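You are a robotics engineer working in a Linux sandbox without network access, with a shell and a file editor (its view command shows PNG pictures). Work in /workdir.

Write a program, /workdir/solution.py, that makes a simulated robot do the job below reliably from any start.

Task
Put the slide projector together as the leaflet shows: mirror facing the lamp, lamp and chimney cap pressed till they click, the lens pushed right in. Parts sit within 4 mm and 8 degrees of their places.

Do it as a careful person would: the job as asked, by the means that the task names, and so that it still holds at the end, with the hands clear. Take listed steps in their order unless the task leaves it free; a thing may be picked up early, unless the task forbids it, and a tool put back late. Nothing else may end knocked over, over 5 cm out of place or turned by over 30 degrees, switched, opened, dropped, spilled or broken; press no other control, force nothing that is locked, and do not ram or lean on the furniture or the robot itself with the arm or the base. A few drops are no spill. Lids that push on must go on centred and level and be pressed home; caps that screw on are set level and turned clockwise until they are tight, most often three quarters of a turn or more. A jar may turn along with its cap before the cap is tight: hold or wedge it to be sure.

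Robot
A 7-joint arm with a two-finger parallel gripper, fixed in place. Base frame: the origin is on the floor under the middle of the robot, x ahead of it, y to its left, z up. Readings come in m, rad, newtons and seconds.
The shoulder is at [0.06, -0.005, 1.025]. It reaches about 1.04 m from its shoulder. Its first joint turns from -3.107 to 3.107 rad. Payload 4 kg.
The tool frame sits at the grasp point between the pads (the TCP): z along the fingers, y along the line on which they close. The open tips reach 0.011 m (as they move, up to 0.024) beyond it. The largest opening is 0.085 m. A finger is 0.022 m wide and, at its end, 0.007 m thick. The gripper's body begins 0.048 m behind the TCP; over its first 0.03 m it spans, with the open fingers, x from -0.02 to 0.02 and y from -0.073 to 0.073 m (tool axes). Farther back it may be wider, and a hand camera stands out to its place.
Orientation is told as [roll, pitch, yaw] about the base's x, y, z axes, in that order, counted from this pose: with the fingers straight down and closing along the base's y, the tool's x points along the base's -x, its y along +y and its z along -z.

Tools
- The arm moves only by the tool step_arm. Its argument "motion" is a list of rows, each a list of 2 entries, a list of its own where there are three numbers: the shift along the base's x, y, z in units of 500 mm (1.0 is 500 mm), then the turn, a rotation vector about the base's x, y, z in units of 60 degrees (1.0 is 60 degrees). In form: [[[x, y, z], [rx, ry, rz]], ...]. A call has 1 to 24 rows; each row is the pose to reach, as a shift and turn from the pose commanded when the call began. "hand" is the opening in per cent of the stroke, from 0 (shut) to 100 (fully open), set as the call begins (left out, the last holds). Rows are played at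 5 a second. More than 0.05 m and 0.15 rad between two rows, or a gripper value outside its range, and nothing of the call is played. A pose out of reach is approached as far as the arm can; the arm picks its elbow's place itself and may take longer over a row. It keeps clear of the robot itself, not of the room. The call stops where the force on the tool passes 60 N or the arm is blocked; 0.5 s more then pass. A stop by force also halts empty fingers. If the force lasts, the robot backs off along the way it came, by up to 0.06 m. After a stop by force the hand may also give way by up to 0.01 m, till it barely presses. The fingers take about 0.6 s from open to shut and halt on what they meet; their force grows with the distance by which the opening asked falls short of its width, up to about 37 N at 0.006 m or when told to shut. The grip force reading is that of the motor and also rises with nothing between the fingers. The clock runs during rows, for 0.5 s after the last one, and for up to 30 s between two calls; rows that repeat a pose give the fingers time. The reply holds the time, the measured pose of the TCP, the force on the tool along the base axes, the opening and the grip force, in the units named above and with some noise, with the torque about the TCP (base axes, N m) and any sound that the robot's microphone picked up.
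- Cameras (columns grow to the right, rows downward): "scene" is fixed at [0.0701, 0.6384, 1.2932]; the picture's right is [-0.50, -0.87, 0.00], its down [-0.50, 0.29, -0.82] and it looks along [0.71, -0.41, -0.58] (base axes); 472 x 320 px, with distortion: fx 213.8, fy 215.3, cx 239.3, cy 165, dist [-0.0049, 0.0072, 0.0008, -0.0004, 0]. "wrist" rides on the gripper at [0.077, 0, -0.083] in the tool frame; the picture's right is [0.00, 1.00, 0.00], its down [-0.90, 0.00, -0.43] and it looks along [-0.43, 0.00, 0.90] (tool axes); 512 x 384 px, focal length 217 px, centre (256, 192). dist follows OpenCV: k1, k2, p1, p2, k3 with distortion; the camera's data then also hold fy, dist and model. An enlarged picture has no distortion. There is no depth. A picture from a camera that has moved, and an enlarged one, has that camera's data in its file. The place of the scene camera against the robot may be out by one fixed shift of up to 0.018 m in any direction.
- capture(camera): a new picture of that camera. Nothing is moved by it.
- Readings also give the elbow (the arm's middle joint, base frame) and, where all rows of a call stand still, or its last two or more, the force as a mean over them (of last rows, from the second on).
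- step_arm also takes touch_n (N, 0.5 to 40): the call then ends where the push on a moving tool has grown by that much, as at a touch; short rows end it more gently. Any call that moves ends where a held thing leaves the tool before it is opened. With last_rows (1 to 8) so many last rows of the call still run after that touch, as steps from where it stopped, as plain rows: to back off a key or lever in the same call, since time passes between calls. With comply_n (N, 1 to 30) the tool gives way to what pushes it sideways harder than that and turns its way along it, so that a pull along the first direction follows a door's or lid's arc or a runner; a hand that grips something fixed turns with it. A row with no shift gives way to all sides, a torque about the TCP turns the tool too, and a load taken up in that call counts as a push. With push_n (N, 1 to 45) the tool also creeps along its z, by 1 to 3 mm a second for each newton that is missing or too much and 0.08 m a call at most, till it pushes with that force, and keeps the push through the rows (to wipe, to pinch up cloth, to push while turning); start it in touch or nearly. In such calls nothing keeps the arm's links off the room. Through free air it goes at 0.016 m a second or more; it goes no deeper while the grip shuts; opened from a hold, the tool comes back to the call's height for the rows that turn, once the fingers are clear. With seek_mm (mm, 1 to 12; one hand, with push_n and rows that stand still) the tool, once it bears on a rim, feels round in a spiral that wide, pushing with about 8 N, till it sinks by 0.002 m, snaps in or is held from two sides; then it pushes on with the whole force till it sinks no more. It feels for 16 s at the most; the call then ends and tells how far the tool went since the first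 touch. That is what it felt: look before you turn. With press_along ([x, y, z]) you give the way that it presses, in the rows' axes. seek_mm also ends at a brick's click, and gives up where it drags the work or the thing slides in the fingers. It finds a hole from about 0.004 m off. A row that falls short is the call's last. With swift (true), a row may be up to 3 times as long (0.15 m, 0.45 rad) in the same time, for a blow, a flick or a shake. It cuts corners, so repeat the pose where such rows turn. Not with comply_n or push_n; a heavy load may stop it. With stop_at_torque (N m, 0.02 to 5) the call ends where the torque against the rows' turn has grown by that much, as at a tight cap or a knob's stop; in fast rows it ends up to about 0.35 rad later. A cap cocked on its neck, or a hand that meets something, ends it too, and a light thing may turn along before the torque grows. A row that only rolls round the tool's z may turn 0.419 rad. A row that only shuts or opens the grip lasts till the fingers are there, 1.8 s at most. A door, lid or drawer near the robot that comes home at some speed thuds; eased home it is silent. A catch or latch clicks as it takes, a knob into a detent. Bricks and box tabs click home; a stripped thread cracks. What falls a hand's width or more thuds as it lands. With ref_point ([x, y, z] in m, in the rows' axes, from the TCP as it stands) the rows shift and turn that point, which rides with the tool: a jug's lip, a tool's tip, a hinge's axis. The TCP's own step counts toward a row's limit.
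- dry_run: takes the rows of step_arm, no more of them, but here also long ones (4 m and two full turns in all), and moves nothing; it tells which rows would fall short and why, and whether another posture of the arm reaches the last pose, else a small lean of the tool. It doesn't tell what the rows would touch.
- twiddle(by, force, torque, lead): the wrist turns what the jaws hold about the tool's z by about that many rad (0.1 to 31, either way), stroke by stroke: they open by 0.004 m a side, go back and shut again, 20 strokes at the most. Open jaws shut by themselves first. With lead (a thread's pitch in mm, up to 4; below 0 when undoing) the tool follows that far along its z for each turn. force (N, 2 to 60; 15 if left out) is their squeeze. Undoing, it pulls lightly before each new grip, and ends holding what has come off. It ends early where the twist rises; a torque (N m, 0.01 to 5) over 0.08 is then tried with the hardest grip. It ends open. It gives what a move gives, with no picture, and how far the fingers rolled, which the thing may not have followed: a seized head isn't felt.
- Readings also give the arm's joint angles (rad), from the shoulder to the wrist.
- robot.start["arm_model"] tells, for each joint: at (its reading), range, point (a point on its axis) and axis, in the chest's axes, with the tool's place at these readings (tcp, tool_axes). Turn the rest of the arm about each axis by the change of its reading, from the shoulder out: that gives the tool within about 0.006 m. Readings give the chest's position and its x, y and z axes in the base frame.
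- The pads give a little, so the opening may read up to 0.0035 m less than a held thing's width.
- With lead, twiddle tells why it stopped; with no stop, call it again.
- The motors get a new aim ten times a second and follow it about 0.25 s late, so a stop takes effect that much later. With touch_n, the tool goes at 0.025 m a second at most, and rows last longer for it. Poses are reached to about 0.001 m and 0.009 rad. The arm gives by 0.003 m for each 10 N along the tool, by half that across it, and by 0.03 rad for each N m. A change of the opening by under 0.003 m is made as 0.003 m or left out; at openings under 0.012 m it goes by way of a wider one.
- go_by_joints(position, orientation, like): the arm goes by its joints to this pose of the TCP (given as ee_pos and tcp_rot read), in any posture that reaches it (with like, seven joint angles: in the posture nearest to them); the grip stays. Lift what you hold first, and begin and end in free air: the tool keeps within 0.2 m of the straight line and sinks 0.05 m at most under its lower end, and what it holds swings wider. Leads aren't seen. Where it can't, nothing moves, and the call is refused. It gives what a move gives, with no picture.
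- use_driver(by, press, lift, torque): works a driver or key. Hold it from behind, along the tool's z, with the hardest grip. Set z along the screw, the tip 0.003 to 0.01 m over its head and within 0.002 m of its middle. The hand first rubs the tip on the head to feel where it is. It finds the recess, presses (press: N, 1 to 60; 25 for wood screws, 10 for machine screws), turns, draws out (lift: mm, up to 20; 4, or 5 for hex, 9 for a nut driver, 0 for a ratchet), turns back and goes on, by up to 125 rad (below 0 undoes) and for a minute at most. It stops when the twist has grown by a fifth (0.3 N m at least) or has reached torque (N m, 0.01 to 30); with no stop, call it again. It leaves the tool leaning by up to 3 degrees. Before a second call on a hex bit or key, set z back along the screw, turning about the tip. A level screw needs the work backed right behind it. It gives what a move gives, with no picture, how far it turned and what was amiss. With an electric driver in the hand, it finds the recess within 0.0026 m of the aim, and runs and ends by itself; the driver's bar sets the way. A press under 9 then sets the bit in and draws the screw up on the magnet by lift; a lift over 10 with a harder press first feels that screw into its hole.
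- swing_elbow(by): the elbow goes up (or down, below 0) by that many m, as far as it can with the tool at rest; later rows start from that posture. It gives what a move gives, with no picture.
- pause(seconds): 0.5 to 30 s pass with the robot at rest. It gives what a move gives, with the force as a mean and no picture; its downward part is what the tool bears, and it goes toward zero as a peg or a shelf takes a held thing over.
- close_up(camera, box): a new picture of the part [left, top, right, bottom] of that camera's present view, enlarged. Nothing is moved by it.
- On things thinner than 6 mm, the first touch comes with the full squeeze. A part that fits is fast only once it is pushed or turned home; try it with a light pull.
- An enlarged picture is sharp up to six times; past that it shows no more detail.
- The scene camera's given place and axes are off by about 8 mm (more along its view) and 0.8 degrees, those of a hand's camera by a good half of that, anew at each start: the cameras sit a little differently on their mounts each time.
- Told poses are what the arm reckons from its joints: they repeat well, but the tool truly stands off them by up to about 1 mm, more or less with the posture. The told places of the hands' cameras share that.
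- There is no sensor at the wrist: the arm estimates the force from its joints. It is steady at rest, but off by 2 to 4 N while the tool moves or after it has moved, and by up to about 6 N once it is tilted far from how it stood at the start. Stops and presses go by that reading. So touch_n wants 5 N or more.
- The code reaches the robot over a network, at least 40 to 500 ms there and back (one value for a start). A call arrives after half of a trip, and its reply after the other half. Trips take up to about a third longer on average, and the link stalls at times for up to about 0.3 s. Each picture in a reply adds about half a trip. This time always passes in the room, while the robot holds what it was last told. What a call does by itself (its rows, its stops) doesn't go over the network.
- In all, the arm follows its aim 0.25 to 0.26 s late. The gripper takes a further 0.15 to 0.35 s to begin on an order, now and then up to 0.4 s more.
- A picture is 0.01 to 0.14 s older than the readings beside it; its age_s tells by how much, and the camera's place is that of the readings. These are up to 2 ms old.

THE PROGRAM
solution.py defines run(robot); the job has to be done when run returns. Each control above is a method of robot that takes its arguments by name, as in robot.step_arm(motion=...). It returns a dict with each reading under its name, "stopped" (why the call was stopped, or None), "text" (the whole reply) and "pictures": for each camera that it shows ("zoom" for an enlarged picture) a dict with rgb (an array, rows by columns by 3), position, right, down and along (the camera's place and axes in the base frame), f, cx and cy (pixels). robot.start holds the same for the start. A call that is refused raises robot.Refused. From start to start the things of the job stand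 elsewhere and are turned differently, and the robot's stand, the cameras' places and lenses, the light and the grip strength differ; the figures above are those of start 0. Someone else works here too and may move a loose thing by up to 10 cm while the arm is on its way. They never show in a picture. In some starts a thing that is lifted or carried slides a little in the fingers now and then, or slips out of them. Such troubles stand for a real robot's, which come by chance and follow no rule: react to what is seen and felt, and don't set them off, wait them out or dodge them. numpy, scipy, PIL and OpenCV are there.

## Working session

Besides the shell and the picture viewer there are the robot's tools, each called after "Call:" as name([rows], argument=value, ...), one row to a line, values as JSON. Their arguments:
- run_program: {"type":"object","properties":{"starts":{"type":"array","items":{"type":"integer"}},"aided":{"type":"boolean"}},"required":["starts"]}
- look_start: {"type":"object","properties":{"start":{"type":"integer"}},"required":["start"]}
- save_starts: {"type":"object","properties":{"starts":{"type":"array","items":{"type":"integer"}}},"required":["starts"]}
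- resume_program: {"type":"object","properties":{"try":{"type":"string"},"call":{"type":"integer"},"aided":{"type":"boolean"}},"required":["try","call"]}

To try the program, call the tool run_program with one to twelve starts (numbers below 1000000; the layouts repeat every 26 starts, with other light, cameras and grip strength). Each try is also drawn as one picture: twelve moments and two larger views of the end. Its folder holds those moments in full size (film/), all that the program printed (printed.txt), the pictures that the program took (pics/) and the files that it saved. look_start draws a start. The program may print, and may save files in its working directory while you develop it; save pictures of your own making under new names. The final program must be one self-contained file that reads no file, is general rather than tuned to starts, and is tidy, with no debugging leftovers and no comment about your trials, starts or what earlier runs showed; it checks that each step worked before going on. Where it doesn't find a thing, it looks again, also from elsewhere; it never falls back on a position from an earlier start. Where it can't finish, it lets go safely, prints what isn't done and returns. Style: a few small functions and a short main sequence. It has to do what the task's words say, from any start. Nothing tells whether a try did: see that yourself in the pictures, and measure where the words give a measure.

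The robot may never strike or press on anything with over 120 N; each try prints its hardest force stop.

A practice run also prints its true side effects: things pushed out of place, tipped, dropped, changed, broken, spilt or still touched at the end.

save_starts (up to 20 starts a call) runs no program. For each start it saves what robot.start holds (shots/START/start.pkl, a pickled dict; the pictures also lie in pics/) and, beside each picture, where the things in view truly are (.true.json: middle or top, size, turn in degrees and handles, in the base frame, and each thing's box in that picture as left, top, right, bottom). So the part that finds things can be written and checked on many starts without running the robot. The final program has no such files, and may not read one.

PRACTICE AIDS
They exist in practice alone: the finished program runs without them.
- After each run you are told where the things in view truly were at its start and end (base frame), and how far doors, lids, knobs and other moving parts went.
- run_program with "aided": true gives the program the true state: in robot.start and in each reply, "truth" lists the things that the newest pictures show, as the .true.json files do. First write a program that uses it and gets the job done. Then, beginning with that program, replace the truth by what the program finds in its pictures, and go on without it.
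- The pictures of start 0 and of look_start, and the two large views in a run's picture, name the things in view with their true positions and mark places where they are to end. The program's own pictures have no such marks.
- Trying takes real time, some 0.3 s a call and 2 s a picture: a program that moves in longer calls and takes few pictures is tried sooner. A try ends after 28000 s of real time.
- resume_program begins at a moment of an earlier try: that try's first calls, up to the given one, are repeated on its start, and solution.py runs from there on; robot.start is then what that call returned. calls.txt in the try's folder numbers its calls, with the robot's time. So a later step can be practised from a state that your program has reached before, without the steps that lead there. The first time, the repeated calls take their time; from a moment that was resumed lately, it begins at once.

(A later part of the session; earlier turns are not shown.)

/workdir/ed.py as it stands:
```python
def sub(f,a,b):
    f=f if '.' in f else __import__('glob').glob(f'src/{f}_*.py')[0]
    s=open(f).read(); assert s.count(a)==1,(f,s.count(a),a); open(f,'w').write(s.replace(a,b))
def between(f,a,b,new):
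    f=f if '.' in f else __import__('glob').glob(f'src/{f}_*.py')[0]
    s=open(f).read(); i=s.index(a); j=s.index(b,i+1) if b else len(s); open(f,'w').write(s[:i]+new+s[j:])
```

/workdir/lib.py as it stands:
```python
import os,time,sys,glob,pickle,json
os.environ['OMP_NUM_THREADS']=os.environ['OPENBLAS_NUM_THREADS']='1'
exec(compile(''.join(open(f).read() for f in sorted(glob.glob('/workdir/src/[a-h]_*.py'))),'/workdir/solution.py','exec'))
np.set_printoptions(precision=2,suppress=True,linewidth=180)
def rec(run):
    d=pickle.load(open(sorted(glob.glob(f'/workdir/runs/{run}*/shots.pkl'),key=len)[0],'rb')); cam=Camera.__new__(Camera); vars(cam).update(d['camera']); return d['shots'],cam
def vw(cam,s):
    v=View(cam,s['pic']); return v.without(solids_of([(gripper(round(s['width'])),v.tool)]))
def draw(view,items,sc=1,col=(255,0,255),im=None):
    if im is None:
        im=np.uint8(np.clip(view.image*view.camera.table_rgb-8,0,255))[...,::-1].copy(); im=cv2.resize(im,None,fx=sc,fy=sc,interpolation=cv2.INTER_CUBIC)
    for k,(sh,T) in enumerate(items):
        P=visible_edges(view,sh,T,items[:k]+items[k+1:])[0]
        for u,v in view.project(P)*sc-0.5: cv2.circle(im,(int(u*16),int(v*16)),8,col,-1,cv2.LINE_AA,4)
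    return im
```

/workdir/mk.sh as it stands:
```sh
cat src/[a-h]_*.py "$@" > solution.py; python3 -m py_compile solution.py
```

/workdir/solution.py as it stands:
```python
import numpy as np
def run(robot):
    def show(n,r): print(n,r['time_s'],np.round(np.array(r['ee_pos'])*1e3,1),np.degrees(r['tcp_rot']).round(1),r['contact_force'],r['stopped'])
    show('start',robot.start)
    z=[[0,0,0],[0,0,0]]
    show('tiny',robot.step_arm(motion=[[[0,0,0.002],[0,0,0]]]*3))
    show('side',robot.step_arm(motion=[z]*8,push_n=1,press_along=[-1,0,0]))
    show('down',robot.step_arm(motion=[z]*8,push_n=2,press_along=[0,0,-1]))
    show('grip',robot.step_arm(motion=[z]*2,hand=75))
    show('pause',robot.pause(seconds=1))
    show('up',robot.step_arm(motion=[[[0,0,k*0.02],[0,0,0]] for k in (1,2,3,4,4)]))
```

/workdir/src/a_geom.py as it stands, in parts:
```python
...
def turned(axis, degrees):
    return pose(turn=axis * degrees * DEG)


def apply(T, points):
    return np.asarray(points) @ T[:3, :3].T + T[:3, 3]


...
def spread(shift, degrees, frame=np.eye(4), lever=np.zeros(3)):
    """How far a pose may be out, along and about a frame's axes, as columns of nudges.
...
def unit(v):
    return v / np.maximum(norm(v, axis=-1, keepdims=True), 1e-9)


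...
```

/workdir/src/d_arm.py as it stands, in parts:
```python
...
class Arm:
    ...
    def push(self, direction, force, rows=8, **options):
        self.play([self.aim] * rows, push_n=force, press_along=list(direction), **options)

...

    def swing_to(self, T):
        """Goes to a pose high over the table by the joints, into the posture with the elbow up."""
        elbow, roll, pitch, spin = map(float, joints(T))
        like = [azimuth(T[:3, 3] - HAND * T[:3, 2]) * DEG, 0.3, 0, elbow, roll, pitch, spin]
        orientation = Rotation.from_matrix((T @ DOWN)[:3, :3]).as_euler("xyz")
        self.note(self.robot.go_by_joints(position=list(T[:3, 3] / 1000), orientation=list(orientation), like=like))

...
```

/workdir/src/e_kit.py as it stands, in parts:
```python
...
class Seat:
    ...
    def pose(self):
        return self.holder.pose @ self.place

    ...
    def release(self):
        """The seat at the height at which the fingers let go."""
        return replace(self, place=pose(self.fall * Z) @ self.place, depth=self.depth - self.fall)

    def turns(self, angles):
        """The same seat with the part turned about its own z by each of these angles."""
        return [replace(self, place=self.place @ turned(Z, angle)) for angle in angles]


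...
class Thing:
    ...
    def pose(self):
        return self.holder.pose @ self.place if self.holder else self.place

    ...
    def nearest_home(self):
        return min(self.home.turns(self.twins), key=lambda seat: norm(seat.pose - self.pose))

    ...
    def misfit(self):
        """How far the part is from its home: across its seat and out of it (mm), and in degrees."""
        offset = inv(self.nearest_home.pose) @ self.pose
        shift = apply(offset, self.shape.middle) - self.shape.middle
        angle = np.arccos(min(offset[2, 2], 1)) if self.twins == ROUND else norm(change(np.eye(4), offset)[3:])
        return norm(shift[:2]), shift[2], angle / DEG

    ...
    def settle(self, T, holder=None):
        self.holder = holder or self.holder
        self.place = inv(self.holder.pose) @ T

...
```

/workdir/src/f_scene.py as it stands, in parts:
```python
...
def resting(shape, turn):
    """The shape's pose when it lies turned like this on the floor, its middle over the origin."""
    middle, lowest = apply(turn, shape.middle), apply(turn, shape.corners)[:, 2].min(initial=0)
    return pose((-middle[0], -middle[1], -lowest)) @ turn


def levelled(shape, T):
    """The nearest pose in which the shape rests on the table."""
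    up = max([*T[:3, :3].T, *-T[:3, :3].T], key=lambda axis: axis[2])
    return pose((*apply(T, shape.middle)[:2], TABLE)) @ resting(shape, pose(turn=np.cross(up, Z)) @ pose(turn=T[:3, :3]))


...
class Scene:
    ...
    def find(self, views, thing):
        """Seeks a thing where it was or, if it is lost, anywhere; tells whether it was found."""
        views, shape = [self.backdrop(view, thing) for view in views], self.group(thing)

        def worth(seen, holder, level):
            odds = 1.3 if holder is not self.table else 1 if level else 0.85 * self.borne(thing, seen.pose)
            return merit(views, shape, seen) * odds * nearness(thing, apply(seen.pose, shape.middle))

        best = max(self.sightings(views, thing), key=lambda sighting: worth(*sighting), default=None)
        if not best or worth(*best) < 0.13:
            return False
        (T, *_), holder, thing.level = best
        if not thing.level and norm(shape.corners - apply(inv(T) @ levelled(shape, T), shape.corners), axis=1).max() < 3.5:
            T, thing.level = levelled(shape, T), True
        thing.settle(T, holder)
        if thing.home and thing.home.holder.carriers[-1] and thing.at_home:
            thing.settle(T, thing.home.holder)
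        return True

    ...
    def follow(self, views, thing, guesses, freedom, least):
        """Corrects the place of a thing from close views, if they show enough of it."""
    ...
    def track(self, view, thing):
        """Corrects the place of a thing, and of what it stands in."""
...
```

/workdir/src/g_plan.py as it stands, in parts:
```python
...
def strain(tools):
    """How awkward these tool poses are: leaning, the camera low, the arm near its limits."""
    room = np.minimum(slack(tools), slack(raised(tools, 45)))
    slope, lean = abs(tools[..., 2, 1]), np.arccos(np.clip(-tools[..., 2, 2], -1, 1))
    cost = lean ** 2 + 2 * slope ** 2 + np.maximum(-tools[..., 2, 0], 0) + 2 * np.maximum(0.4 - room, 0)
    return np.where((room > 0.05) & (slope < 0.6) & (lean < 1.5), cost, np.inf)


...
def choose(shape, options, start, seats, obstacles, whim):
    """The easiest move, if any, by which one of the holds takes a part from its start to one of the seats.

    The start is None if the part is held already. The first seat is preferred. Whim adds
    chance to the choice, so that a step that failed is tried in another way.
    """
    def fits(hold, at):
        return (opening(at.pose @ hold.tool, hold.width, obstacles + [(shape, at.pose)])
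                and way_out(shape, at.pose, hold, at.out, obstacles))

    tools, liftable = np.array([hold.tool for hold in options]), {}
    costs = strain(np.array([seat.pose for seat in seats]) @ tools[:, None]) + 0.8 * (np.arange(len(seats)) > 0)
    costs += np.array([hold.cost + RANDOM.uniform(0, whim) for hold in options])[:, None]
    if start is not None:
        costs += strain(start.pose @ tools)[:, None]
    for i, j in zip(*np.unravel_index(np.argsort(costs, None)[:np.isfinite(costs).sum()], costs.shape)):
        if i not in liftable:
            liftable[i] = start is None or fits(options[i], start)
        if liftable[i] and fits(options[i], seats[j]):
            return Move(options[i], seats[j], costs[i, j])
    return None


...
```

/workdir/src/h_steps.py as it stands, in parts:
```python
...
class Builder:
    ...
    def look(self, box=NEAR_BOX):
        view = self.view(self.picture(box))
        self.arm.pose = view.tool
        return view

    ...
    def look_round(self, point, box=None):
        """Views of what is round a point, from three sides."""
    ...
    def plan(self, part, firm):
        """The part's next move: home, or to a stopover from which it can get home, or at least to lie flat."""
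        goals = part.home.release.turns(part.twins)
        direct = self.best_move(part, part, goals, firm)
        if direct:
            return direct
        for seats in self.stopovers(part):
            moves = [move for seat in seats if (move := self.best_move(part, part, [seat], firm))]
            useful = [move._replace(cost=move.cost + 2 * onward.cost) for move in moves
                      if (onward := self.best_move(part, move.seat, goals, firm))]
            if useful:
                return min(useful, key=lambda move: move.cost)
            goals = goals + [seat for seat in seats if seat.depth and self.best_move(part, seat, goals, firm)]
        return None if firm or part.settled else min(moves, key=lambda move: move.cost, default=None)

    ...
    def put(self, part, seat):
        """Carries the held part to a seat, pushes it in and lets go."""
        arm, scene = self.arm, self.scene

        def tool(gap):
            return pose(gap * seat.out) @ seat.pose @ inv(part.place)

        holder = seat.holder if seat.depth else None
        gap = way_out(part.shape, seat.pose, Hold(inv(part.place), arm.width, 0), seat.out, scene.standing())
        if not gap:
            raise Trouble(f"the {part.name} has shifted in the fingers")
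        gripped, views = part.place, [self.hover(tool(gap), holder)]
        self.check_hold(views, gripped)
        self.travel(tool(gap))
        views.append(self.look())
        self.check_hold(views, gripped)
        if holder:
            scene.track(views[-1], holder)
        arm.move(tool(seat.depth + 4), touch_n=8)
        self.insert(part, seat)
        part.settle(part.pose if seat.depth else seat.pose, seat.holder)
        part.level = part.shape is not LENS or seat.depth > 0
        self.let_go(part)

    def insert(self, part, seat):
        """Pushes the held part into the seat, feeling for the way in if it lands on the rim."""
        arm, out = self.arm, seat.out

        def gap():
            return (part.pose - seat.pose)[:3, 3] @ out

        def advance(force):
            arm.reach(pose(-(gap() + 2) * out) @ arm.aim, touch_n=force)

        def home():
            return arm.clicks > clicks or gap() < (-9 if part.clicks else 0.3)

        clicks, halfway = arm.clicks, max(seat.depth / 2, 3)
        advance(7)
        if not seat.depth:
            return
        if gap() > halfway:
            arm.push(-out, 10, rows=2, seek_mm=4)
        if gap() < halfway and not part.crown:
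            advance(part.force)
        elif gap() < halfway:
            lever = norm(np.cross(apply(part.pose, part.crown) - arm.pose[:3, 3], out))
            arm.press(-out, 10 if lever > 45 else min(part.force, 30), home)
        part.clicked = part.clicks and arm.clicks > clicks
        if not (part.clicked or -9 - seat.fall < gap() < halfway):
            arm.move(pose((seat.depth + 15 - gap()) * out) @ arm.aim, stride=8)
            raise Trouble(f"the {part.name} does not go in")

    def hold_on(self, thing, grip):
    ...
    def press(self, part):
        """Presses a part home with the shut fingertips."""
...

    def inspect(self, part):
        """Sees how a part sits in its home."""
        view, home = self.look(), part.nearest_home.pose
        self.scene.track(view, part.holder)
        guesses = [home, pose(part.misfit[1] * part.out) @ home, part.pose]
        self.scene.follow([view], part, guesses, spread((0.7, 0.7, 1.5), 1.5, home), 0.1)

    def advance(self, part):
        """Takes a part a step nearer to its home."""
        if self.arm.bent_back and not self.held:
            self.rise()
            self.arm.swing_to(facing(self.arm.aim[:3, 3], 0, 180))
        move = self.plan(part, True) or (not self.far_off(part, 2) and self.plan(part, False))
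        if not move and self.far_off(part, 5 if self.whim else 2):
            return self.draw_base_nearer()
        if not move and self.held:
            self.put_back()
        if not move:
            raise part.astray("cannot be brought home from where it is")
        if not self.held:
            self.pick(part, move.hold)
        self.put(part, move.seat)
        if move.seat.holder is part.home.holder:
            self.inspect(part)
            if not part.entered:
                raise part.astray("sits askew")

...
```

```bash
cd /workdir && cat pt.py; cat > e15.py <<'E'
from ed import *
sub('d','''    def swing_to(self, T):''','''    def ease(self, axis):
        """Gives way to what pushes the tool across this axis."""
        across = np.cross(axis, np.cross(self.reply["contact_force"], axis))
        if norm(across) > 5:
            self.push(-unit(across), 1)

    def swing_to(self, T):''')
between('h','        clicks, halfway = arm.clicks','        part.clicked = part.clicks and','''        clicks, halfway = arm.clicks, max(seat.depth / 2, 3)
        inside = max(seat.depth - 4.5, halfway)
        advance(7)
        if not seat.depth:
            return
        if gap() > halfway:
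            arm.push(-out, 10)
        if gap() > inside:
            arm.push(-out, 10, rows=2, seek_mm=4)
            arm.ease(out)
        if gap() < inside and not part.crown:
            advance(part.force)
        elif gap() < inside:
            lever = norm(np.cross(apply(part.pose, part.crown) - arm.pose[:3, 3], out))
            arm.press(-out, 10 if lever > 45 else min(part.force, 30), home)
''')
sub('h','''        part.settle(part.pose if seat.depth else seat.pose, seat.holder)
''','''        proud = (part.pose - seat.pose)[:3, 3] @ seat.out if seat.depth else 0
        part.settle(pose(proud * seat.out) @ seat.pose, seat.holder)
''')
between('h','    def inspect(self, part):','    def advance(self, part):','''    def inspect(self, part):
        """Sees how a part sits in its home, from more sides if it seems not to be right in."""
        scene, views = self.scene, [self.look()]
        scene.track(views[0], part.holder)
        home = part.nearest_home.pose
        guesses, freedom = [home, pose(part.misfit[1] * part.out) @ home], spread((0.7, 0.7, 1.5), 1.5, home)
        scene.follow(views, part, guesses, freedom, 0.1)
        if not (part.entered and (part.clicks or part.seated)):
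            scene.follow(views + self.look_round(part.middle, NEAR_BOX), part, guesses, freedom, 0.1)

''')
E
python3 e15.py && sh mk.sh dbg.py
```

```text
# offline planning test over the 26 layouts
from lib import *
def layout(s):
    T={}
    for k in (s,s+26):
        for c in ['scene','wrist']:
            f=f'shots/{k}/pics/000_{c}.true.json'
            if os.path.exists(f):
                for t in json.load(open(f))['things']: T[t['name']]=t
    sc=Scene(); P={t.name:t for t in sc.things}
    def on(n): t=T[n]; return pose((t['centre'][0]*1e3,t['centre'][1]*1e3,TABLE))@turned(Z,t['yaw'])
    P['base'].settle(on('projector base'),sc.table); P['hood'].settle(on('lamp hood'),sc.table); P['chimney cap'].settle(on('chimney cap'),sc.table)
    P['lamp'].settle(on('projector lamp')@turned(Z,LF)@resting(LAMP,LYING[0]),sc.table)
    P['optics block'].settle(on('lamp mirror')@pose(34*X),sc.table); P['slide block'].settle(on('projection lens')@pose(-66*X),sc.table)
    far=max(T['projector base']['centre'][0]*1e3+220,T['chimney cap']['centre'][0]*1e3+80)
    P['leaflet'].settle(on('projector leaflet')@turned(Z,90)@pose(-97*X) if 'projector leaflet' in T else pose((far,T['projector base']['centre'][1]*1e3,TABLE)),sc.table)
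    sc.top=np.uint8((GRID[...,0]>430)&(GRID[...,0]<1100)&(abs(GRID[...,1])<600))
    return sc
class FakeArm:
    def __init__(s): s.pose=s.aim=pose((500,0,1000))@turned(Z,180)@DOWN; s.width=85
LF=90
if __name__=='__main__':
  for s in [int(a) for a in sys.argv[1:]] or range(26):
    b=Builder.__new__(Builder); b.scene=sc=layout(s); b.arm=arm=FakeArm(); b.whim=0; o=f'{s:2d}'; t0=time.time()
    def go(T): route(arm.aim,T,b.load,sc.standing()); arm.pose=arm.aim=T
    for part in sc.parts:
      tag=''
      for rep in range(3):
        if part.holder is part.home.holder: break
        p=b.plan(part,True)
        if not p and part.shape is LENS:
            try: b.hold_on(sc.base,Grip((108,0,76),51.2,8,ACROSS)); tag+='D'
            except Trouble: tag+='D!'
            sc.base.settle(pose(-35*X)@sc.base.pose); p=b.plan(part,True)
        p=p or b.plan(part,False)
        if p:
            h,seat,_=p; A=part.pose@h.tool; G=seat.pose; out=seat.out
            tag+='%d/%d'%(np.degrees(np.arccos(min(1,-A[2,2])))+.5,np.degrees(np.arccos(min(1,-(G@h.tool)[2,2])))+.5)+('' if h.cost==0 else f'c{h.cost*100:.0f}')+('>' if seat.holder is not part.home.holder else 't' if part.twins!=ROUND and not np.allclose(seat.place,part.home.place) else '')
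            try:
                arm.width=opening(A,h.width,sc.standing()); A30=pose(30*approach(A))@A; go(above(A30,b.load,sc.standing())); go(A30)
                arm.width=h.width; arm.pose=A; part.holder,part.place=arm,inv(h.tool)
                arm.pose=arm.aim=raised(A,way_out(part.shape,part.pose,h,Z,sc.standing()))
                H=pose(out*way_out(part.shape,G,h,out,sc.standing()))@G@h.tool
                go(above(H,b.load,sc.standing())); go(H); arm.pose=arm.aim=raised(G@h.tool,35)
            except Trouble as e: tag+='!'+str(e)[9:16]
        else: tag='NONE'; seat=part.home
        part.holder,part.place=seat.holder,seat.place
      o+=f' {tag:8s}'
    print(o,round(time.time()-t0),flush=True)
```

```bash
cd /workdir && sed -i "s/not np.allclose(seat.place,part.home.place)/not np.allclose(seat.place[:3,:3],part.home.place[:3,:3])/" pt.py && head -5 lib.py && (python3 pt.py 0 1 2 3 4 5 6 7 8 9 10 11 12 > pa.txt & python3 pt.py 13 14 15 16 17 18 19 20 21 22 23 24 25 > pb.txt; wait) && cat pa.txt pb.txt
```

```text
import os,time,sys,glob,pickle,json
os.environ['OMP_NUM_THREADS']=os.environ['OPENBLAS_NUM_THREADS']='1'
exec(compile(''.join(open(f).read() for f in sorted(glob.glob('/workdir/src/[a-h]_*.py'))),'/workdir/solution.py','exec'))
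np.set_printoptions(precision=2,suppress=True,linewidth=180)
def rec(run):
 0 45/45c25 0/0      15/15    0/0      0/0      30/30c12 15/15    0/0      0/0c22   0/0      15/15c55 7
 1 45/45c25 0/0      0/0      0/0      0/0      45/45c35>0/0 15/15    0/0      0/0c22   15/15    21/21c55 8
 2 21/75c35 0/0      0/0      0/0      0/0      30/30c12 30/30c12 0/0      15/15c22 15/15    21/21c55 6
 3 15/75c15 0/0      0/0      0/0      0/0      15/15    0/0      0/0      0/0c22   0/0      0/0c24   4
 4 21/75c35 0/0      0/0      0/0      0/0      0/0      0/0      0/0      0/0c22   0/0      0/0c24   5
 5 15/75c25 0/0      0/0      0/0      0/0      15/15    0/0      0/0      0/0c22   0/0      15/15c24 5
 6 30/60c15 0/0      0/0      0/0      0/0      45/45c35 0/0      0/0      0/0c22   0/0      0/0c24   6
 7 15/15c25>45/45c25 0/0      0/0      0/0      0/0      0/0      0/0      0/0      0/0c22   0/0      0/0c24   7
 8 45/45c25 15/15    0/0      0/0      0/0      45/45c35 15/15    0/0      0/0c22   0/0      15/15c55 5
 9 45/45c25 15/15    15/15    0/0      0/0      45/45c35 15/15    0/0      0/0c22   0/0      0/0c24   5
10 15/15c25>60/30c35 15/15    15/15    0/0      0/0      30/30c27 0/0      0/0      0/0c22   0/0      0/0c24   13
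11 15/75c25 15/15    0/0      0/0      0/0      30/30c27 15/15    0/0      0/0c22   0/0      0/0c24   6
12 30/60c15 0/0      0/0      0/0      0/0      15/15c15 0/0      0/0      0/0c22   0/0      0/0c24   5
13 21/75c35 0/0      0/0      0/0      0/0      30/30c27 15/15    0/0      0/0c22   0/0      0/0c24   6
14 21/75c35 0/0      0/0      0/0      0/0      30/30c27 15/15    0/0      0/0c22   0/0      0/0c24   5
15 30/60c15 0/0      0/0      0/0      0/0      0/0      15/15    0/0      0/0c22   0/0      0/0c24   5
16 45/45c25 0/0      0/0      0/0      0/0      30/30c27 15/15    0/0      15/15c22 15/15    21/21c55 6
17 15/75c15 0/0      0/0      0/0      0/0      30/30c27 0/0      0/0      0/0c22   0/0      15/15c55 4
18 0/0>30/60c15 15/15    15/15    15/15    15/15    45/45c43>!no room0/0 15/15    0/0      0/0c22   0/0      0/0c24   12
19 30/60c15 0/0      0/0      0/0      0/0      NONE     15/15    0/0      0/0c22   0/0      0/0c24   47
20 0/0>45/45c25 0/0      0/0      0/0      0/0      15/15c15 0/0      0/0      0/0c22   0/0      0/0c24   10
21 15/15c15>60/30c35 0/0      0/0      0/0      0/0      15/15    15/15    0/0      0/0c22   0/0      0/0c24   9
22 0/0>30/60c15 0/0      0/0      0/0      0/0      30/30c27>0/0 15/15    15/15c111 15/15c100 30/30c22t D15/15c55 95
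23 15/75c15 30/30    15/15    15/15    15/15    30/30c27 30/30c12 0/0      15/15c22t 15/15t   15/15c24 5
24 21/75c35 0/0      0/0      0/0      0/0      30/30c27 30/30c12 0/0      0/0c22   0/0      0/0c24   5
25 45/45c25 0/0      0/0      0/0      0/0      15/15c15 15/15    0/0      0/0c22   0/0      0/0c24   4
```

```bash
cd /workdir && cat > e16.py <<'E'
from ed import *
sub('g','''    The start is None if the part is held already. The first seat is preferred. Whim adds
    chance to the choice, so that a step that failed is tried in another way.
''','''    The start is None if the part is held already. The first seat is preferred, and strongly
    over its half turn. Whim adds chance to the choice, so that a failed step is tried in another way.
''')
sub('g','''    costs = strain(np.array([seat.pose for seat in seats]) @ tools[:, None]) + 0.8 * (np.arange(len(seats)) > 0)
''','''    costs = strain(np.array([seat.pose for seat in seats]) @ tools[:, None])
    costs[:, 1:] += 3 if len(seats) == 2 else 0.8
''')
E
python3 e16.py; (python3 pt.py 22 > pa.txt & python3 pt.py 23 16 2 > pb.txt; wait) && cat pa.txt pb.txt
```

```text
22 0/0>30/60c15 0/0      0/0      0/0      0/0      30/30c27>0/0 15/15    15/15c111 15/15c100 30/30c22t D15/15c55 106
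23 15/75c15 30/30    15/15    15/15    15/15    30/30c27 30/30c12 0/0      15/15c100 15/15t   15/15c24 7
16 45/45c25 0/0      0/0      0/0      0/0      30/30c27 15/15    0/0      15/15c22 15/15    21/21c55 6
 2 21/75c35 0/0      0/0      0/0      0/0      30/30c12 30/30c12 0/0      15/15c22 15/15    21/21c55 6
```

```bash
cd /workdir && sed "s/    for part in sc.parts:/    for part in sc.parts:\n      if part.twins==(0,180): part.twins=(0,)/" pt.py > pt2.py && (python3 pt2.py 22 > pa.txt & python3 pt2.py 23 > pb.txt; wait) && cat pa.txt pb.txt
```

```text
22 0/0>30/60c15 0/0      0/0      0/0      0/0      30/30c27>0/0 15/15    15/15c111 15/15c100 0/0>30/30c22 D15/15c55 102
23 15/75c15 30/30    15/15    15/15    15/15    30/30c27 30/30c12 0/0      15/15c100 0/0c100>15/15 15/15c24 8
```

```bash
cd /workdir && cat > e17.py <<'E'
from ed import *
sub('g','''    The start is None if the part is held already. The first seat is preferred, and strongly
    over its half turn. Whim adds chance to the choice, so that a failed step is tried in another way.
''','''    The start is None if the part is held already. The first seat is preferred. Whim adds
    chance to the choice, so that a step that failed is tried in another way.
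''')
sub('g','''    costs = strain(np.array([seat.pose for seat in seats]) @ tools[:, None])
    costs[:, 1:] += 3 if len(seats) == 2 else 0.8
''','''    costs = strain(np.array([seat.pose for seat in seats]) @ tools[:, None]) + 0.8 * (np.arange(len(seats)) > 0)
''')
sub('h','''        """The part's next move: home, or to a stopover from which it can get home, or at least to lie flat."""
        goals = part.home.release.turns(part.twins)
''','''        """The part's next move: home, or to a stopover from which it can get home, or at least to lie flat.

        Unless the plan has to be firm, the grip may be slight and a flat part may go in half turned.
        """
        goals = part.home.release.turns((0,) if firm and part.twins != ROUND else part.twins)
''')
E
python3 e17.py; sh mk.sh dbg.py; awk 'length>120{print FILENAME": "FNR": "length}' src/*.py
```

```text
src/f_scene.py: 19: 121
src/f_scene.py: 167: 123
```

```bash
cd /workdir && cat > e18.py <<'E'
from ed import *
sub('f','''    return pose((*apply(T, shape.middle)[:2], TABLE)) @ resting(shape, pose(turn=np.cross(up, Z)) @ pose(turn=T[:3, :3]))
''','''    turn = pose(turn=np.cross(up, Z)) @ pose(turn=T[:3, :3])
    return pose((*apply(T, shape.middle)[:2], TABLE)) @ resting(shape, turn)
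''')
sub('f','''        if not thing.level and norm(shape.corners - apply(inv(T) @ levelled(shape, T), shape.corners), axis=1).max() < 3.5:
            T, thing.level = levelled(shape, T), True
''','''        flat = levelled(shape, T)
        if not thing.level and norm(apply(T, shape.corners) - apply(flat, shape.corners), axis=1).max() < 3.5:
            T, thing.level = flat, True
''')
E
python3 e18.py; sh mk.sh dbg.py
```

```text
(no output)
```

Call:
run_program(starts=[76,77,78,79,80,81,82,83,84,85,100,101], aided=true)

```text
start 76: the program ran to its end; ended at 581 s after 256 calls; force stops 0; side effects: none; picture: runs/039_start76/film.png
truly, at the start (base frame, m): projector base middle [0.591, 0.023, 0.782], turned 27.0 degrees; lamp mirror middle [0.479, 0.342, 0.779], turned -89.0 degrees; condenser lens middle [0.478, 0.38, 0.779], turned -89.0 degrees; heat filter middle [0.481, 0.266, 0.779], turned -89.0 degrees; condenser lens middle [0.48, 0.304, 0.779], turned -89.0 degrees; lamp hood middle [0.77, 0.28, 0.785], turned 173.0 degrees; slide carrier middle [0.622, -0.189, 0.773], turned -115.0 degrees; mountain slide middle [0.613, -0.235, 0.769], turned -115.0 degrees; mountain slide middle [0.597, -0.269, 0.769], turned -115.0 degrees; projection lens middle [0.573, -0.321, 0.781], turned -115.0 degrees; projector lamp middle [0.631, 0.243, 0.753], turned 102.0 degrees; chimney cap middle [0.814, -0.197, 0.751], turned 6.0 degrees; slide block middle [0.6, -0.262, 0.754], turned -115.0 degrees
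truly, at the end (base frame, m): projector base middle [0.591, 0.023, 0.782], turned 27.0 degrees; heat filter middle [0.591, 0.022, 0.784], turned 27.0 degrees; condenser lens middle [0.615, 0.035, 0.784], turned 27.0 degrees; lamp hood middle [0.558, 0.006, 0.809], turned 27.0 degrees; slide carrier middle [0.664, 0.024, 0.777], turned 27.0 degrees; mountain slide middle [0.65, 0.052, 0.794], turned 27.0 degrees; mountain slide middle [0.678, -0.003, 0.794], turned 27.0 degrees; projection lens middle [0.693, 0.074, 0.793], turned 27.0 degrees; chimney cap middle [0.532, -0.007, 0.858], turned -80.0 degrees; optics block middle [0.48, 0.308, 0.75], turned -89.0 degrees; slide block middle [0.6, -0.261, 0.754], turned -115.0 degrees

start 77: the program ran to its end; ended at 543 s after 253 calls; force stops 0; side effects: none; picture: runs/039_start77/film.png
truly, at the start (base frame, m): projector base middle [0.653, -0.045, 0.782], turned -80.0 degrees; lamp mirror middle [0.631, 0.279, 0.779], turned -75.0 degrees; condenser lens middle [0.621, 0.316, 0.779], turned -75.0 degrees; heat filter middle [0.65, 0.206, 0.779], turned -75.0 degrees; condenser lens middle [0.64, 0.242, 0.779], turned -75.0 degrees; lamp hood middle [0.775, 0.291, 0.785], turned 92.0 degrees; slide carrier middle [0.654, -0.271, 0.773], turned -121.0 degrees; mountain slide middle [0.64, -0.316, 0.769], turned -121.0 degrees; mountain slide middle [0.621, -0.348, 0.769], turned -121.0 degrees; projection lens middle [0.591, -0.398, 0.781], turned -121.0 degrees; projector lamp middle [0.528, 0.184, 0.753], turned 139.0 degrees; chimney cap middle [0.793, -0.237, 0.751], turned -6.0 degrees
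truly, at the end (base frame, m): projector base middle [0.653, -0.045, 0.782], turned -80.0 degrees; heat filter middle [0.653, -0.043, 0.784], turned -80.0 degrees; condenser lens middle [0.658, -0.07, 0.784], turned -80.0 degrees; lamp hood middle [0.647, -0.009, 0.809], turned -80.0 degrees; slide carrier middle [0.634, -0.115, 0.777], turned -80.0 degrees; mountain slide middle [0.663, -0.11, 0.794], turned -80.0 degrees; mountain slide middle [0.603, -0.121, 0.794], turned -80.0 degrees; projection lens middle [0.673, -0.157, 0.793], turned -80.0 degrees; chimney cap middle [0.642, 0.02, 0.858], turned -80.0 degrees; optics block middle [0.639, 0.246, 0.75], turned -75.0 degrees

start 78: the program ran to its end; ended at 627 s after 281 calls; force stops 0; side effects: none; picture: runs/039_start78/film.png
truly, at the start (base frame, m): projector base middle [0.645, 0.064, 0.782], turned -18.0 degrees; lamp mirror middle [0.624, 0.392, 0.779], turned -90.0 degrees; condenser lens middle [0.624, 0.43, 0.779], turned -90.0 degrees; heat filter middle [0.624, 0.316, 0.779], turned -90.0 degrees; condenser lens middle [0.624, 0.354, 0.779], turned -90.0 degrees; lamp hood middle [0.824, 0.419, 0.785], turned -66.0 degrees; slide carrier middle [0.633, -0.1, 0.773], turned -112.0 degrees; mountain slide middle [0.625, -0.147, 0.769], turned -112.0 degrees; mountain slide middle [0.611, -0.182, 0.769], turned -112.0 degrees; projection lens middle [0.589, -0.235, 0.781], turned -112.0 degrees; projector lamp middle [0.506, 0.29, 0.753], turned 167.0 degrees; chimney cap middle [0.776, -0.181, 0.751], turned 47.0 degrees; optics block middle [0.624, 0.358, 0.75], turned -90.0 degrees
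truly, at the end (base frame, m): projector base middle [0.645, 0.064, 0.782], turned -18.0 degrees; lamp hood middle [0.611, 0.074, 0.809], turned -18.0 degrees; slide carrier middle [0.699, 0.014, 0.777], turned -17.0 degrees; mountain slide middle [0.708, 0.043, 0.794], turned -17.0 degrees; mountain slide middle [0.689, -0.015, 0.794], turned -17.0 degrees; projection lens middle [0.754, 0.029, 0.793], turned -18.0 degrees; chimney cap middle [0.582, 0.083, 0.858], turned 26.0 degrees; slide block middle [0.614, -0.175, 0.754], turned -112.0 degrees

start 79: the program ran to its end; ended at 607 s after 276 calls; force stops 0; side effects: none; picture: runs/039_start79/film.png
truly, at the start (base frame, m): projector base middle [0.676, 0.098, 0.782], turned 21.0 degrees; lamp mirror middle [0.496, 0.372, 0.779], turned -88.0 degrees; condenser lens middle [0.494, 0.41, 0.779], turned -88.0 degrees; heat filter middle [0.498, 0.296, 0.779], turned -88.0 degrees; condenser lens middle [0.497, 0.334, 0.779], turned -88.0 degrees; lamp hood middle [0.837, 0.453, 0.785], turned -104.0 degrees; slide carrier middle [0.612, -0.06, 0.773], turned -68.0 degrees; mountain slide middle [0.639, -0.098, 0.769], turned -68.0 degrees; mountain slide middle [0.653, -0.133, 0.769], turned -68.0 degrees; projection lens middle [0.674, -0.187, 0.781], turned -68.0 degrees; projector lamp middle [0.64, 0.228, 0.752], turned 83.0 degrees; chimney cap middle [0.814, -0.126, 0.751], turned 76.0 degrees; optics block middle [0.497, 0.338, 0.75], turned -88.0 degrees
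truly, at the end (base frame, m): projector base middle [0.676, 0.098, 0.782], turned 21.0 degrees; lamp hood middle [0.642, 0.084, 0.809], turned 21.0 degrees; slide carrier middle [0.748, 0.092, 0.777], turned 21.0 degrees; mountain slide middle [0.737, 0.12, 0.794], turned 21.0 degrees; mountain slide middle [0.759, 0.062, 0.794], turned 21.0 degrees; projection lens middle [0.782, 0.139, 0.793], turned 21.0 degrees; chimney cap middle [0.614, 0.073, 0.858], turned -33.0 degrees; slide block middle [0.65, -0.125, 0.754], turned -68.0 degrees; optics block middle [0.496, 0.338, 0.75], turned -88.0 degrees

start 80: the program ran to its end; ended at 661 s after 290 calls; force stops 0; side effects: none; picture: runs/039_start80/film.png
truly, at the start (base frame, m): projector base middle [0.68, 0.089, 0.782], turned 26.0 degrees; lamp mirror middle [0.54, 0.372, 0.779], turned -90.0 degrees; condenser lens middle [0.54, 0.41, 0.779], turned -90.0 degrees; heat filter middle [0.54, 0.296, 0.779], turned -90.0 degrees; condenser lens middle [0.54, 0.334, 0.779], turned -90.0 degrees; lamp hood middle [0.749, 0.468, 0.785], turned 93.0 degrees; slide carrier middle [0.599, -0.152, 0.773], turned -54.0 degrees; mountain slide middle [0.635, -0.182, 0.769], turned -54.0 degrees; mountain slide middle [0.658, -0.213, 0.769], turned -54.0 degrees; projection lens middle [0.692, -0.259, 0.781], turned -54.0 degrees; projector lamp middle [0.759, 0.279, 0.753], turned 167.0 degrees; chimney cap middle [0.895, -0.138, 0.751], turned 85.0 degrees; optics block middle [0.54, 0.338, 0.75], turned -90.0 degrees
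truly, at the end (base frame, m): projector base middle [0.68, 0.089, 0.782], turned 26.0 degrees; lamp hood middle [0.648, 0.073, 0.809], turned 26.0 degrees; slide carrier middle [0.753, 0.09, 0.777], turned 26.0 degrees; mountain slide middle [0.74, 0.117, 0.794], turned 26.0 degrees; mountain slide middle [0.766, 0.062, 0.794], turned 26.0 degrees; projection lens middle [0.782, 0.139, 0.793], turned 26.0 degrees; chimney cap middle [0.621, 0.06, 0.858], turned -127.0 degrees; optics block middle [0.54, 0.338, 0.75], turned -90.0 degrees; slide block middle [0.653, -0.206, 0.754], turned -54.0 degrees

start 81: the program ran to its end; ended at 541 s after 252 calls; force stops 0; side effects: none; picture: runs/039_start81/film.png
truly, at the start (base frame, m): projector base middle [0.623, -0.015, 0.782], turned 171.0 degrees; lamp mirror middle [0.526, 0.35, 0.779], turned -111.0 degrees; condenser lens middle [0.54, 0.386, 0.779], turned -111.0 degrees; heat filter middle [0.498, 0.279, 0.779], turned -111.0 degrees; condenser lens middle [0.512, 0.315, 0.779], turned -111.0 degrees; lamp hood middle [0.764, 0.2, 0.785], turned -97.0 degrees; slide carrier middle [0.576, -0.171, 0.773], turned -105.0 degrees; mountain slide middle [0.575, -0.217, 0.769], turned -105.0 degrees; mountain slide middle [0.565, -0.254, 0.769], turned -105.0 degrees; projection lens middle [0.549, -0.309, 0.781], turned -105.0 degrees; projector lamp middle [0.584, 0.161, 0.753], turned -46.0 degrees; chimney cap middle [0.702, -0.259, 0.751], turned -30.0 degrees; optics block middle [0.514, 0.319, 0.75], turned -111.0 degrees; slide block middle [0.567, -0.246, 0.754], turned -105.0 degrees
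truly, at the end (base frame, m): projector base middle [0.623, -0.015, 0.782], turned 171.0 degrees; condenser lens middle [0.598, -0.012, 0.783], turned 171.0 degrees; lamp hood middle [0.66, -0.02, 0.809], turned 171.0 degrees; slide carrier middle [0.563, 0.026, 0.777], turned 171.0 degrees; mountain slide middle [0.558, -0.004, 0.794], turned 171.0 degrees; mountain slide middle [0.568, 0.057, 0.794], turned 171.0 degrees; projection lens middle [0.51, 0.003, 0.793], turned 171.0 degrees; chimney cap middle [0.689, -0.025, 0.858], turned -163.0 degrees; slide block middle [0.567, -0.246, 0.754], turned -105.0 degrees

start 82: the program ran to its end; ended at 551 s after 259 calls; force stops 0; side effects: none; picture: runs/039_start82/film.png
truly, at the start (base frame, m): projector base middle [0.529, 0.025, 0.782], turned 150.0 degrees; lamp mirror middle [0.513, 0.425, 0.779], turned -124.0 degrees; condenser lens middle [0.534, 0.457, 0.779], turned -124.0 degrees; heat filter middle [0.47, 0.362, 0.779], turned -124.0 degrees; condenser lens middle [0.492, 0.394, 0.779], turned -124.0 degrees; lamp hood middle [0.646, 0.315, 0.785], turned 86.0 degrees; slide carrier middle [0.536, -0.204, 0.773], turned -119.0 degrees; mountain slide middle [0.523, -0.25, 0.769], turned -119.0 degrees; mountain slide middle [0.505, -0.283, 0.769], turned -119.0 degrees; projection lens middle [0.477, -0.333, 0.781], turned -119.0 degrees; projector lamp middle [0.488, 0.226, 0.752], turned 112.0 degrees; chimney cap middle [0.726, -0.047, 0.751], turned 163.0 degrees; slide block middle [0.509, -0.275, 0.754], turned -119.0 degrees
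truly, at the end (base frame, m): projector base middle [0.529, 0.025, 0.782], turned 150.0 degrees; heat filter middle [0.531, 0.024, 0.784], turned 150.0 degrees; condenser lens middle [0.507, 0.038, 0.784], turned 150.0 degrees; lamp hood middle [0.561, 0.007, 0.809], turned 150.0 degrees; slide carrier middle [0.488, 0.086, 0.777], turned 150.0 degrees; mountain slide middle [0.473, 0.059, 0.794], turned 150.0 degrees; mountain slide middle [0.504, 0.112, 0.794], turned 149.0 degrees; projection lens middle [0.431, 0.083, 0.793], turned 150.0 degrees; chimney cap middle [0.587, -0.008, 0.858], turned -140.0 degrees; slide block middle [0.509, -0.275, 0.754], turned -119.0 degrees

start 83: the program ran to its end; ended at 693 s after 282 calls; force stops 0; side effects: none; picture: runs/039_start83/film.png
truly, at the start (base frame, m): projector base middle [0.591, -0.012, 0.782], turned 10.0 degrees; lamp mirror middle [0.431, 0.354, 0.779], turned -87.0 degrees; condenser lens middle [0.429, 0.392, 0.779], turned -87.0 degrees; heat filter middle [0.436, 0.278, 0.779], turned -87.0 degrees; condenser lens middle [0.433, 0.316, 0.779], turned -87.0 degrees; lamp hood middle [0.651, 0.403, 0.785], turned -1.0 degrees; slide carrier middle [0.48, -0.203, 0.773], turned -90.0 degrees; mountain slide middle [0.491, -0.249, 0.769], turned -90.0 degrees; mountain slide middle [0.491, -0.287, 0.769], turned -90.0 degrees; projection lens middle [0.49, -0.344, 0.781], turned -90.0 degrees; projector lamp middle [0.551, 0.27, 0.753], turned 65.0 degrees; chimney cap middle [0.706, -0.163, 0.751], turned -97.0 degrees; optics block middle [0.433, 0.32, 0.75], turned -87.0 degrees
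truly, at the end (base frame, m): projector base middle [0.591, -0.012, 0.782], turned 10.0 degrees; heat filter middle [0.59, -0.012, 0.784], turned 10.0 degrees; condenser lens middle [0.616, -0.007, 0.784], turned 10.0 degrees; lamp hood middle [0.554, -0.018, 0.809], turned 10.0 degrees; slide carrier middle [0.661, -0.031, 0.777], turned 10.0 degrees; mountain slide middle [0.656, -0.001, 0.794], turned 10.0 degrees; mountain slide middle [0.667, -0.061, 0.794], turned 10.0 degrees; projection lens middle [0.703, 0.008, 0.793], turned 11.0 degrees; chimney cap middle [0.525, -0.024, 0.858], turned 146.0 degrees; slide block middle [0.491, -0.277, 0.754], turned -90.0 degrees

start 84: the program ran to its end; ended at 718 s after 260 calls; force stops 0; side effects: none; picture: runs/039_start84/film.png
truly, at the start (base frame, m): projector base middle [0.613, 0.039, 0.782], turned 123.0 degrees; lamp mirror middle [0.452, 0.335, 0.779], turned -100.0 degrees; condenser lens middle [0.458, 0.372, 0.779], turned -100.0 degrees; heat filter middle [0.439, 0.26, 0.779], turned -100.0 degrees; condenser lens middle [0.445, 0.297, 0.779], turned -100.0 degrees; lamp hood middle [0.85, 0.333, 0.785], turned -126.0 degrees; slide carrier middle [0.468, -0.208, 0.773], turned -85.0 degrees; mountain slide middle [0.483, -0.252, 0.769], turned -85.0 degrees; mountain slide middle [0.487, -0.29, 0.769], turned -85.0 degrees; projection lens middle [0.492, -0.347, 0.781], turned -85.0 degrees; projector lamp middle [0.617, 0.276, 0.753], turned 153.0 degrees; chimney cap middle [0.619, -0.253, 0.751], turned 138.0 degrees; slide block middle [0.486, -0.282, 0.754], turned -85.0 degrees; projector leaflet middle [0.85, -0.069, 0.873], turned -92.0 degrees
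truly, at the end (base frame, m): projector base middle [0.613, 0.039, 0.782], turned 123.0 degrees; lamp mirror middle [0.665, -0.048, 0.787], turned 123.0 degrees; condenser lens middle [0.629, 0.013, 0.784], turned 123.0 degrees; heat filter middle [0.615, 0.037, 0.784], turned 123.0 degrees; condenser lens middle [0.598, 0.06, 0.784], turned 123.0 degrees; lamp hood middle [0.729, 0.021, 0.799], turned 91.0 degrees; slide carrier middle [0.468, -0.208, 0.773], turned -85.0 degrees; mountain slide middle [0.483, -0.252, 0.769], turned -85.0 degrees; mountain slide middle [0.487, -0.29, 0.769], turned -85.0 degrees; projection lens middle [0.492, -0.347, 0.781], turned -85.0 degrees; projector lamp middle [0.649, -0.017, 0.784], turned -121.0 degrees; chimney cap middle [0.619, -0.253, 0.751], turned 138.0 degrees; projector leaflet middle [0.852, -0.069, 0.873], turned -92.0 degrees; optics block middle [0.446, 0.301, 0.75], turned -100.0 degrees; slide block middle [0.486, -0.282, 0.754], turned -85.0 degrees

start 85: the program ran to its end; ended at 684 s after 304 calls; force stops 0; side effects: none; picture: runs/039_start85/film.png
truly, at the start (base frame, m): projector base middle [0.577, 0.026, 0.782], turned -89.0 degrees; lamp mirror middle [0.521, 0.454, 0.779], turned -99.0 degrees; condenser lens middle [0.527, 0.492, 0.779], turned -99.0 degrees; heat filter middle [0.508, 0.379, 0.779], turned -99.0 degrees; condenser lens middle [0.514, 0.417, 0.779], turned -99.0 degrees; lamp hood middle [0.743, 0.182, 0.785], turned -20.0 degrees; slide carrier middle [0.537, -0.18, 0.773], turned -80.0 degrees; mountain slide middle [0.555, -0.223, 0.769], turned -80.0 degrees; mountain slide middle [0.562, -0.261, 0.769], turned -80.0 degrees;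 projection lens middle [0.572, -0.317, 0.781], turned -80.0 degrees; projector lamp middle [0.715, 0.316, 0.753], turned -155.0 degrees; chimney cap middle [0.716, -0.105, 0.751], turned 88.0 degrees; optics block middle [0.515, 0.421, 0.75], turned -99.0 degrees
truly, at the end (base frame, m): projector base middle [0.577, 0.027, 0.782], turned -89.0 degrees; heat filter middle [0.578, 0.029, 0.784], turned -89.0 degrees; condenser lens middle [0.577, 0.001, 0.784], turned -89.0 degrees; lamp hood middle [0.577, 0.064, 0.809], turned -89.0 degrees; slide carrier middle [0.547, -0.039, 0.777], turned -89.0 degrees; mountain slide middle [0.579, -0.039, 0.794], turned -89.0 degrees; mountain slide middle [0.516, -0.04, 0.794], turned -89.0 degrees; projection lens middle [0.579, -0.087, 0.793], turned -89.0 degrees; chimney cap middle [0.577, 0.093, 0.858], turned -121.0 degrees; slide block middle [0.561, -0.252, 0.754], turned -80.0 degrees

start 100: the program ran to its end; ended at 748 s after 313 calls; force stops 0; side effects: none; picture: runs/039_start100/film.png
truly, at the start (base frame, m): projector base middle [0.705, 0.034, 0.782], turned 12.0 degrees; lamp mirror middle [0.652, 0.371, 0.779], turned -69.0 degrees; condenser lens middle [0.639, 0.406, 0.779], turned -69.0 degrees; heat filter middle [0.679, 0.3, 0.779], turned -69.0 degrees; condenser lens middle [0.666, 0.335, 0.779], turned -69.0 degrees; lamp hood middle [0.843, 0.287, 0.785], turned -134.0 degrees; slide carrier middle [0.647, -0.19, 0.773], turned -81.0 degrees; mountain slide middle [0.665, -0.233, 0.769], turned -81.0 degrees; mountain slide middle [0.67, -0.271, 0.769], turned -81.0 degrees; projection lens middle [0.679, -0.327, 0.781], turned -81.0 degrees; projector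 lamp middle [0.712, 0.146, 0.753], turned -103.0 degrees; chimney cap middle [0.793, -0.163, 0.751], turned 170.0 degrees; optics block middle [0.664, 0.339, 0.75], turned -69.0 degrees
truly, at the end (base frame, m): projector base middle [0.667, 0.031, 0.782], turned 13.0 degrees; lamp hood middle [0.632, 0.022, 0.809], turned 13.0 degrees; slide carrier middle [0.738, 0.015, 0.777], turned 13.0 degrees; mountain slide middle [0.731, 0.046, 0.794], turned 13.0 degrees; mountain slide middle [0.745, -0.015, 0.794], turned 13.0 degrees; projection lens middle [0.778, 0.056, 0.793], turned 13.0 degrees; chimney cap middle [0.603, 0.016, 0.858], turned 62.0 degrees

start 101: the program ran to its end; ended at 614 s after 281 calls; force stops 0; side effects: none; picture: runs/039_start101/film.png
truly, at the start (base frame, m): projector base middle [0.793, 0.04, 0.782], turned 161.0 degrees; lamp mirror middle [0.665, 0.285, 0.779], turned -90.0 degrees; condenser lens middle [0.666, 0.323, 0.779], turned -90.0 degrees; heat filter middle [0.665, 0.209, 0.779], turned -90.0 degrees; condenser lens middle [0.665, 0.247, 0.779], turned -90.0 degrees; lamp hood middle [0.736, 0.449, 0.785], turned 140.0 degrees; slide carrier middle [0.727, -0.267, 0.773], turned -125.0 degrees; mountain slide middle [0.71, -0.31, 0.769], turned -125.0 degrees; mountain slide middle [0.688, -0.341, 0.769], turned -125.0 degrees; projection lens middle [0.655, -0.388, 0.781], turned -125.0 degrees; projector lamp middle [0.569, 0.238, 0.752], turned -91.0 degrees; chimney cap middle [0.749, -0.171, 0.751], turned 13.0 degrees; optics block middle [0.665, 0.251, 0.75], turned -90.0 degrees
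truly, at the end (base frame, m): projector base middle [0.793, 0.04, 0.782], turned 161.0 degrees; heat filter middle [0.797, 0.039, 0.784], turned 161.0 degrees; condenser lens middle [0.769, 0.049, 0.784], turned 161.0 degrees; lamp hood middle [0.828, 0.028, 0.809], turned 161.0 degrees; slide carrier middle [0.74, 0.09, 0.777], turned 161.0 degrees; mountain slide middle [0.73, 0.06, 0.794], turned 161.0 degrees; mountain slide middle [0.75, 0.12, 0.794], turned 161.0 degrees; projection lens middle [0.685, 0.077, 0.793], turned 161.0 degrees; chimney cap middle [0.856, 0.019, 0.858], turned 107.0 degrees; optics block middle [0.665, 0.251, 0.75], turned -90.0 degrees
```

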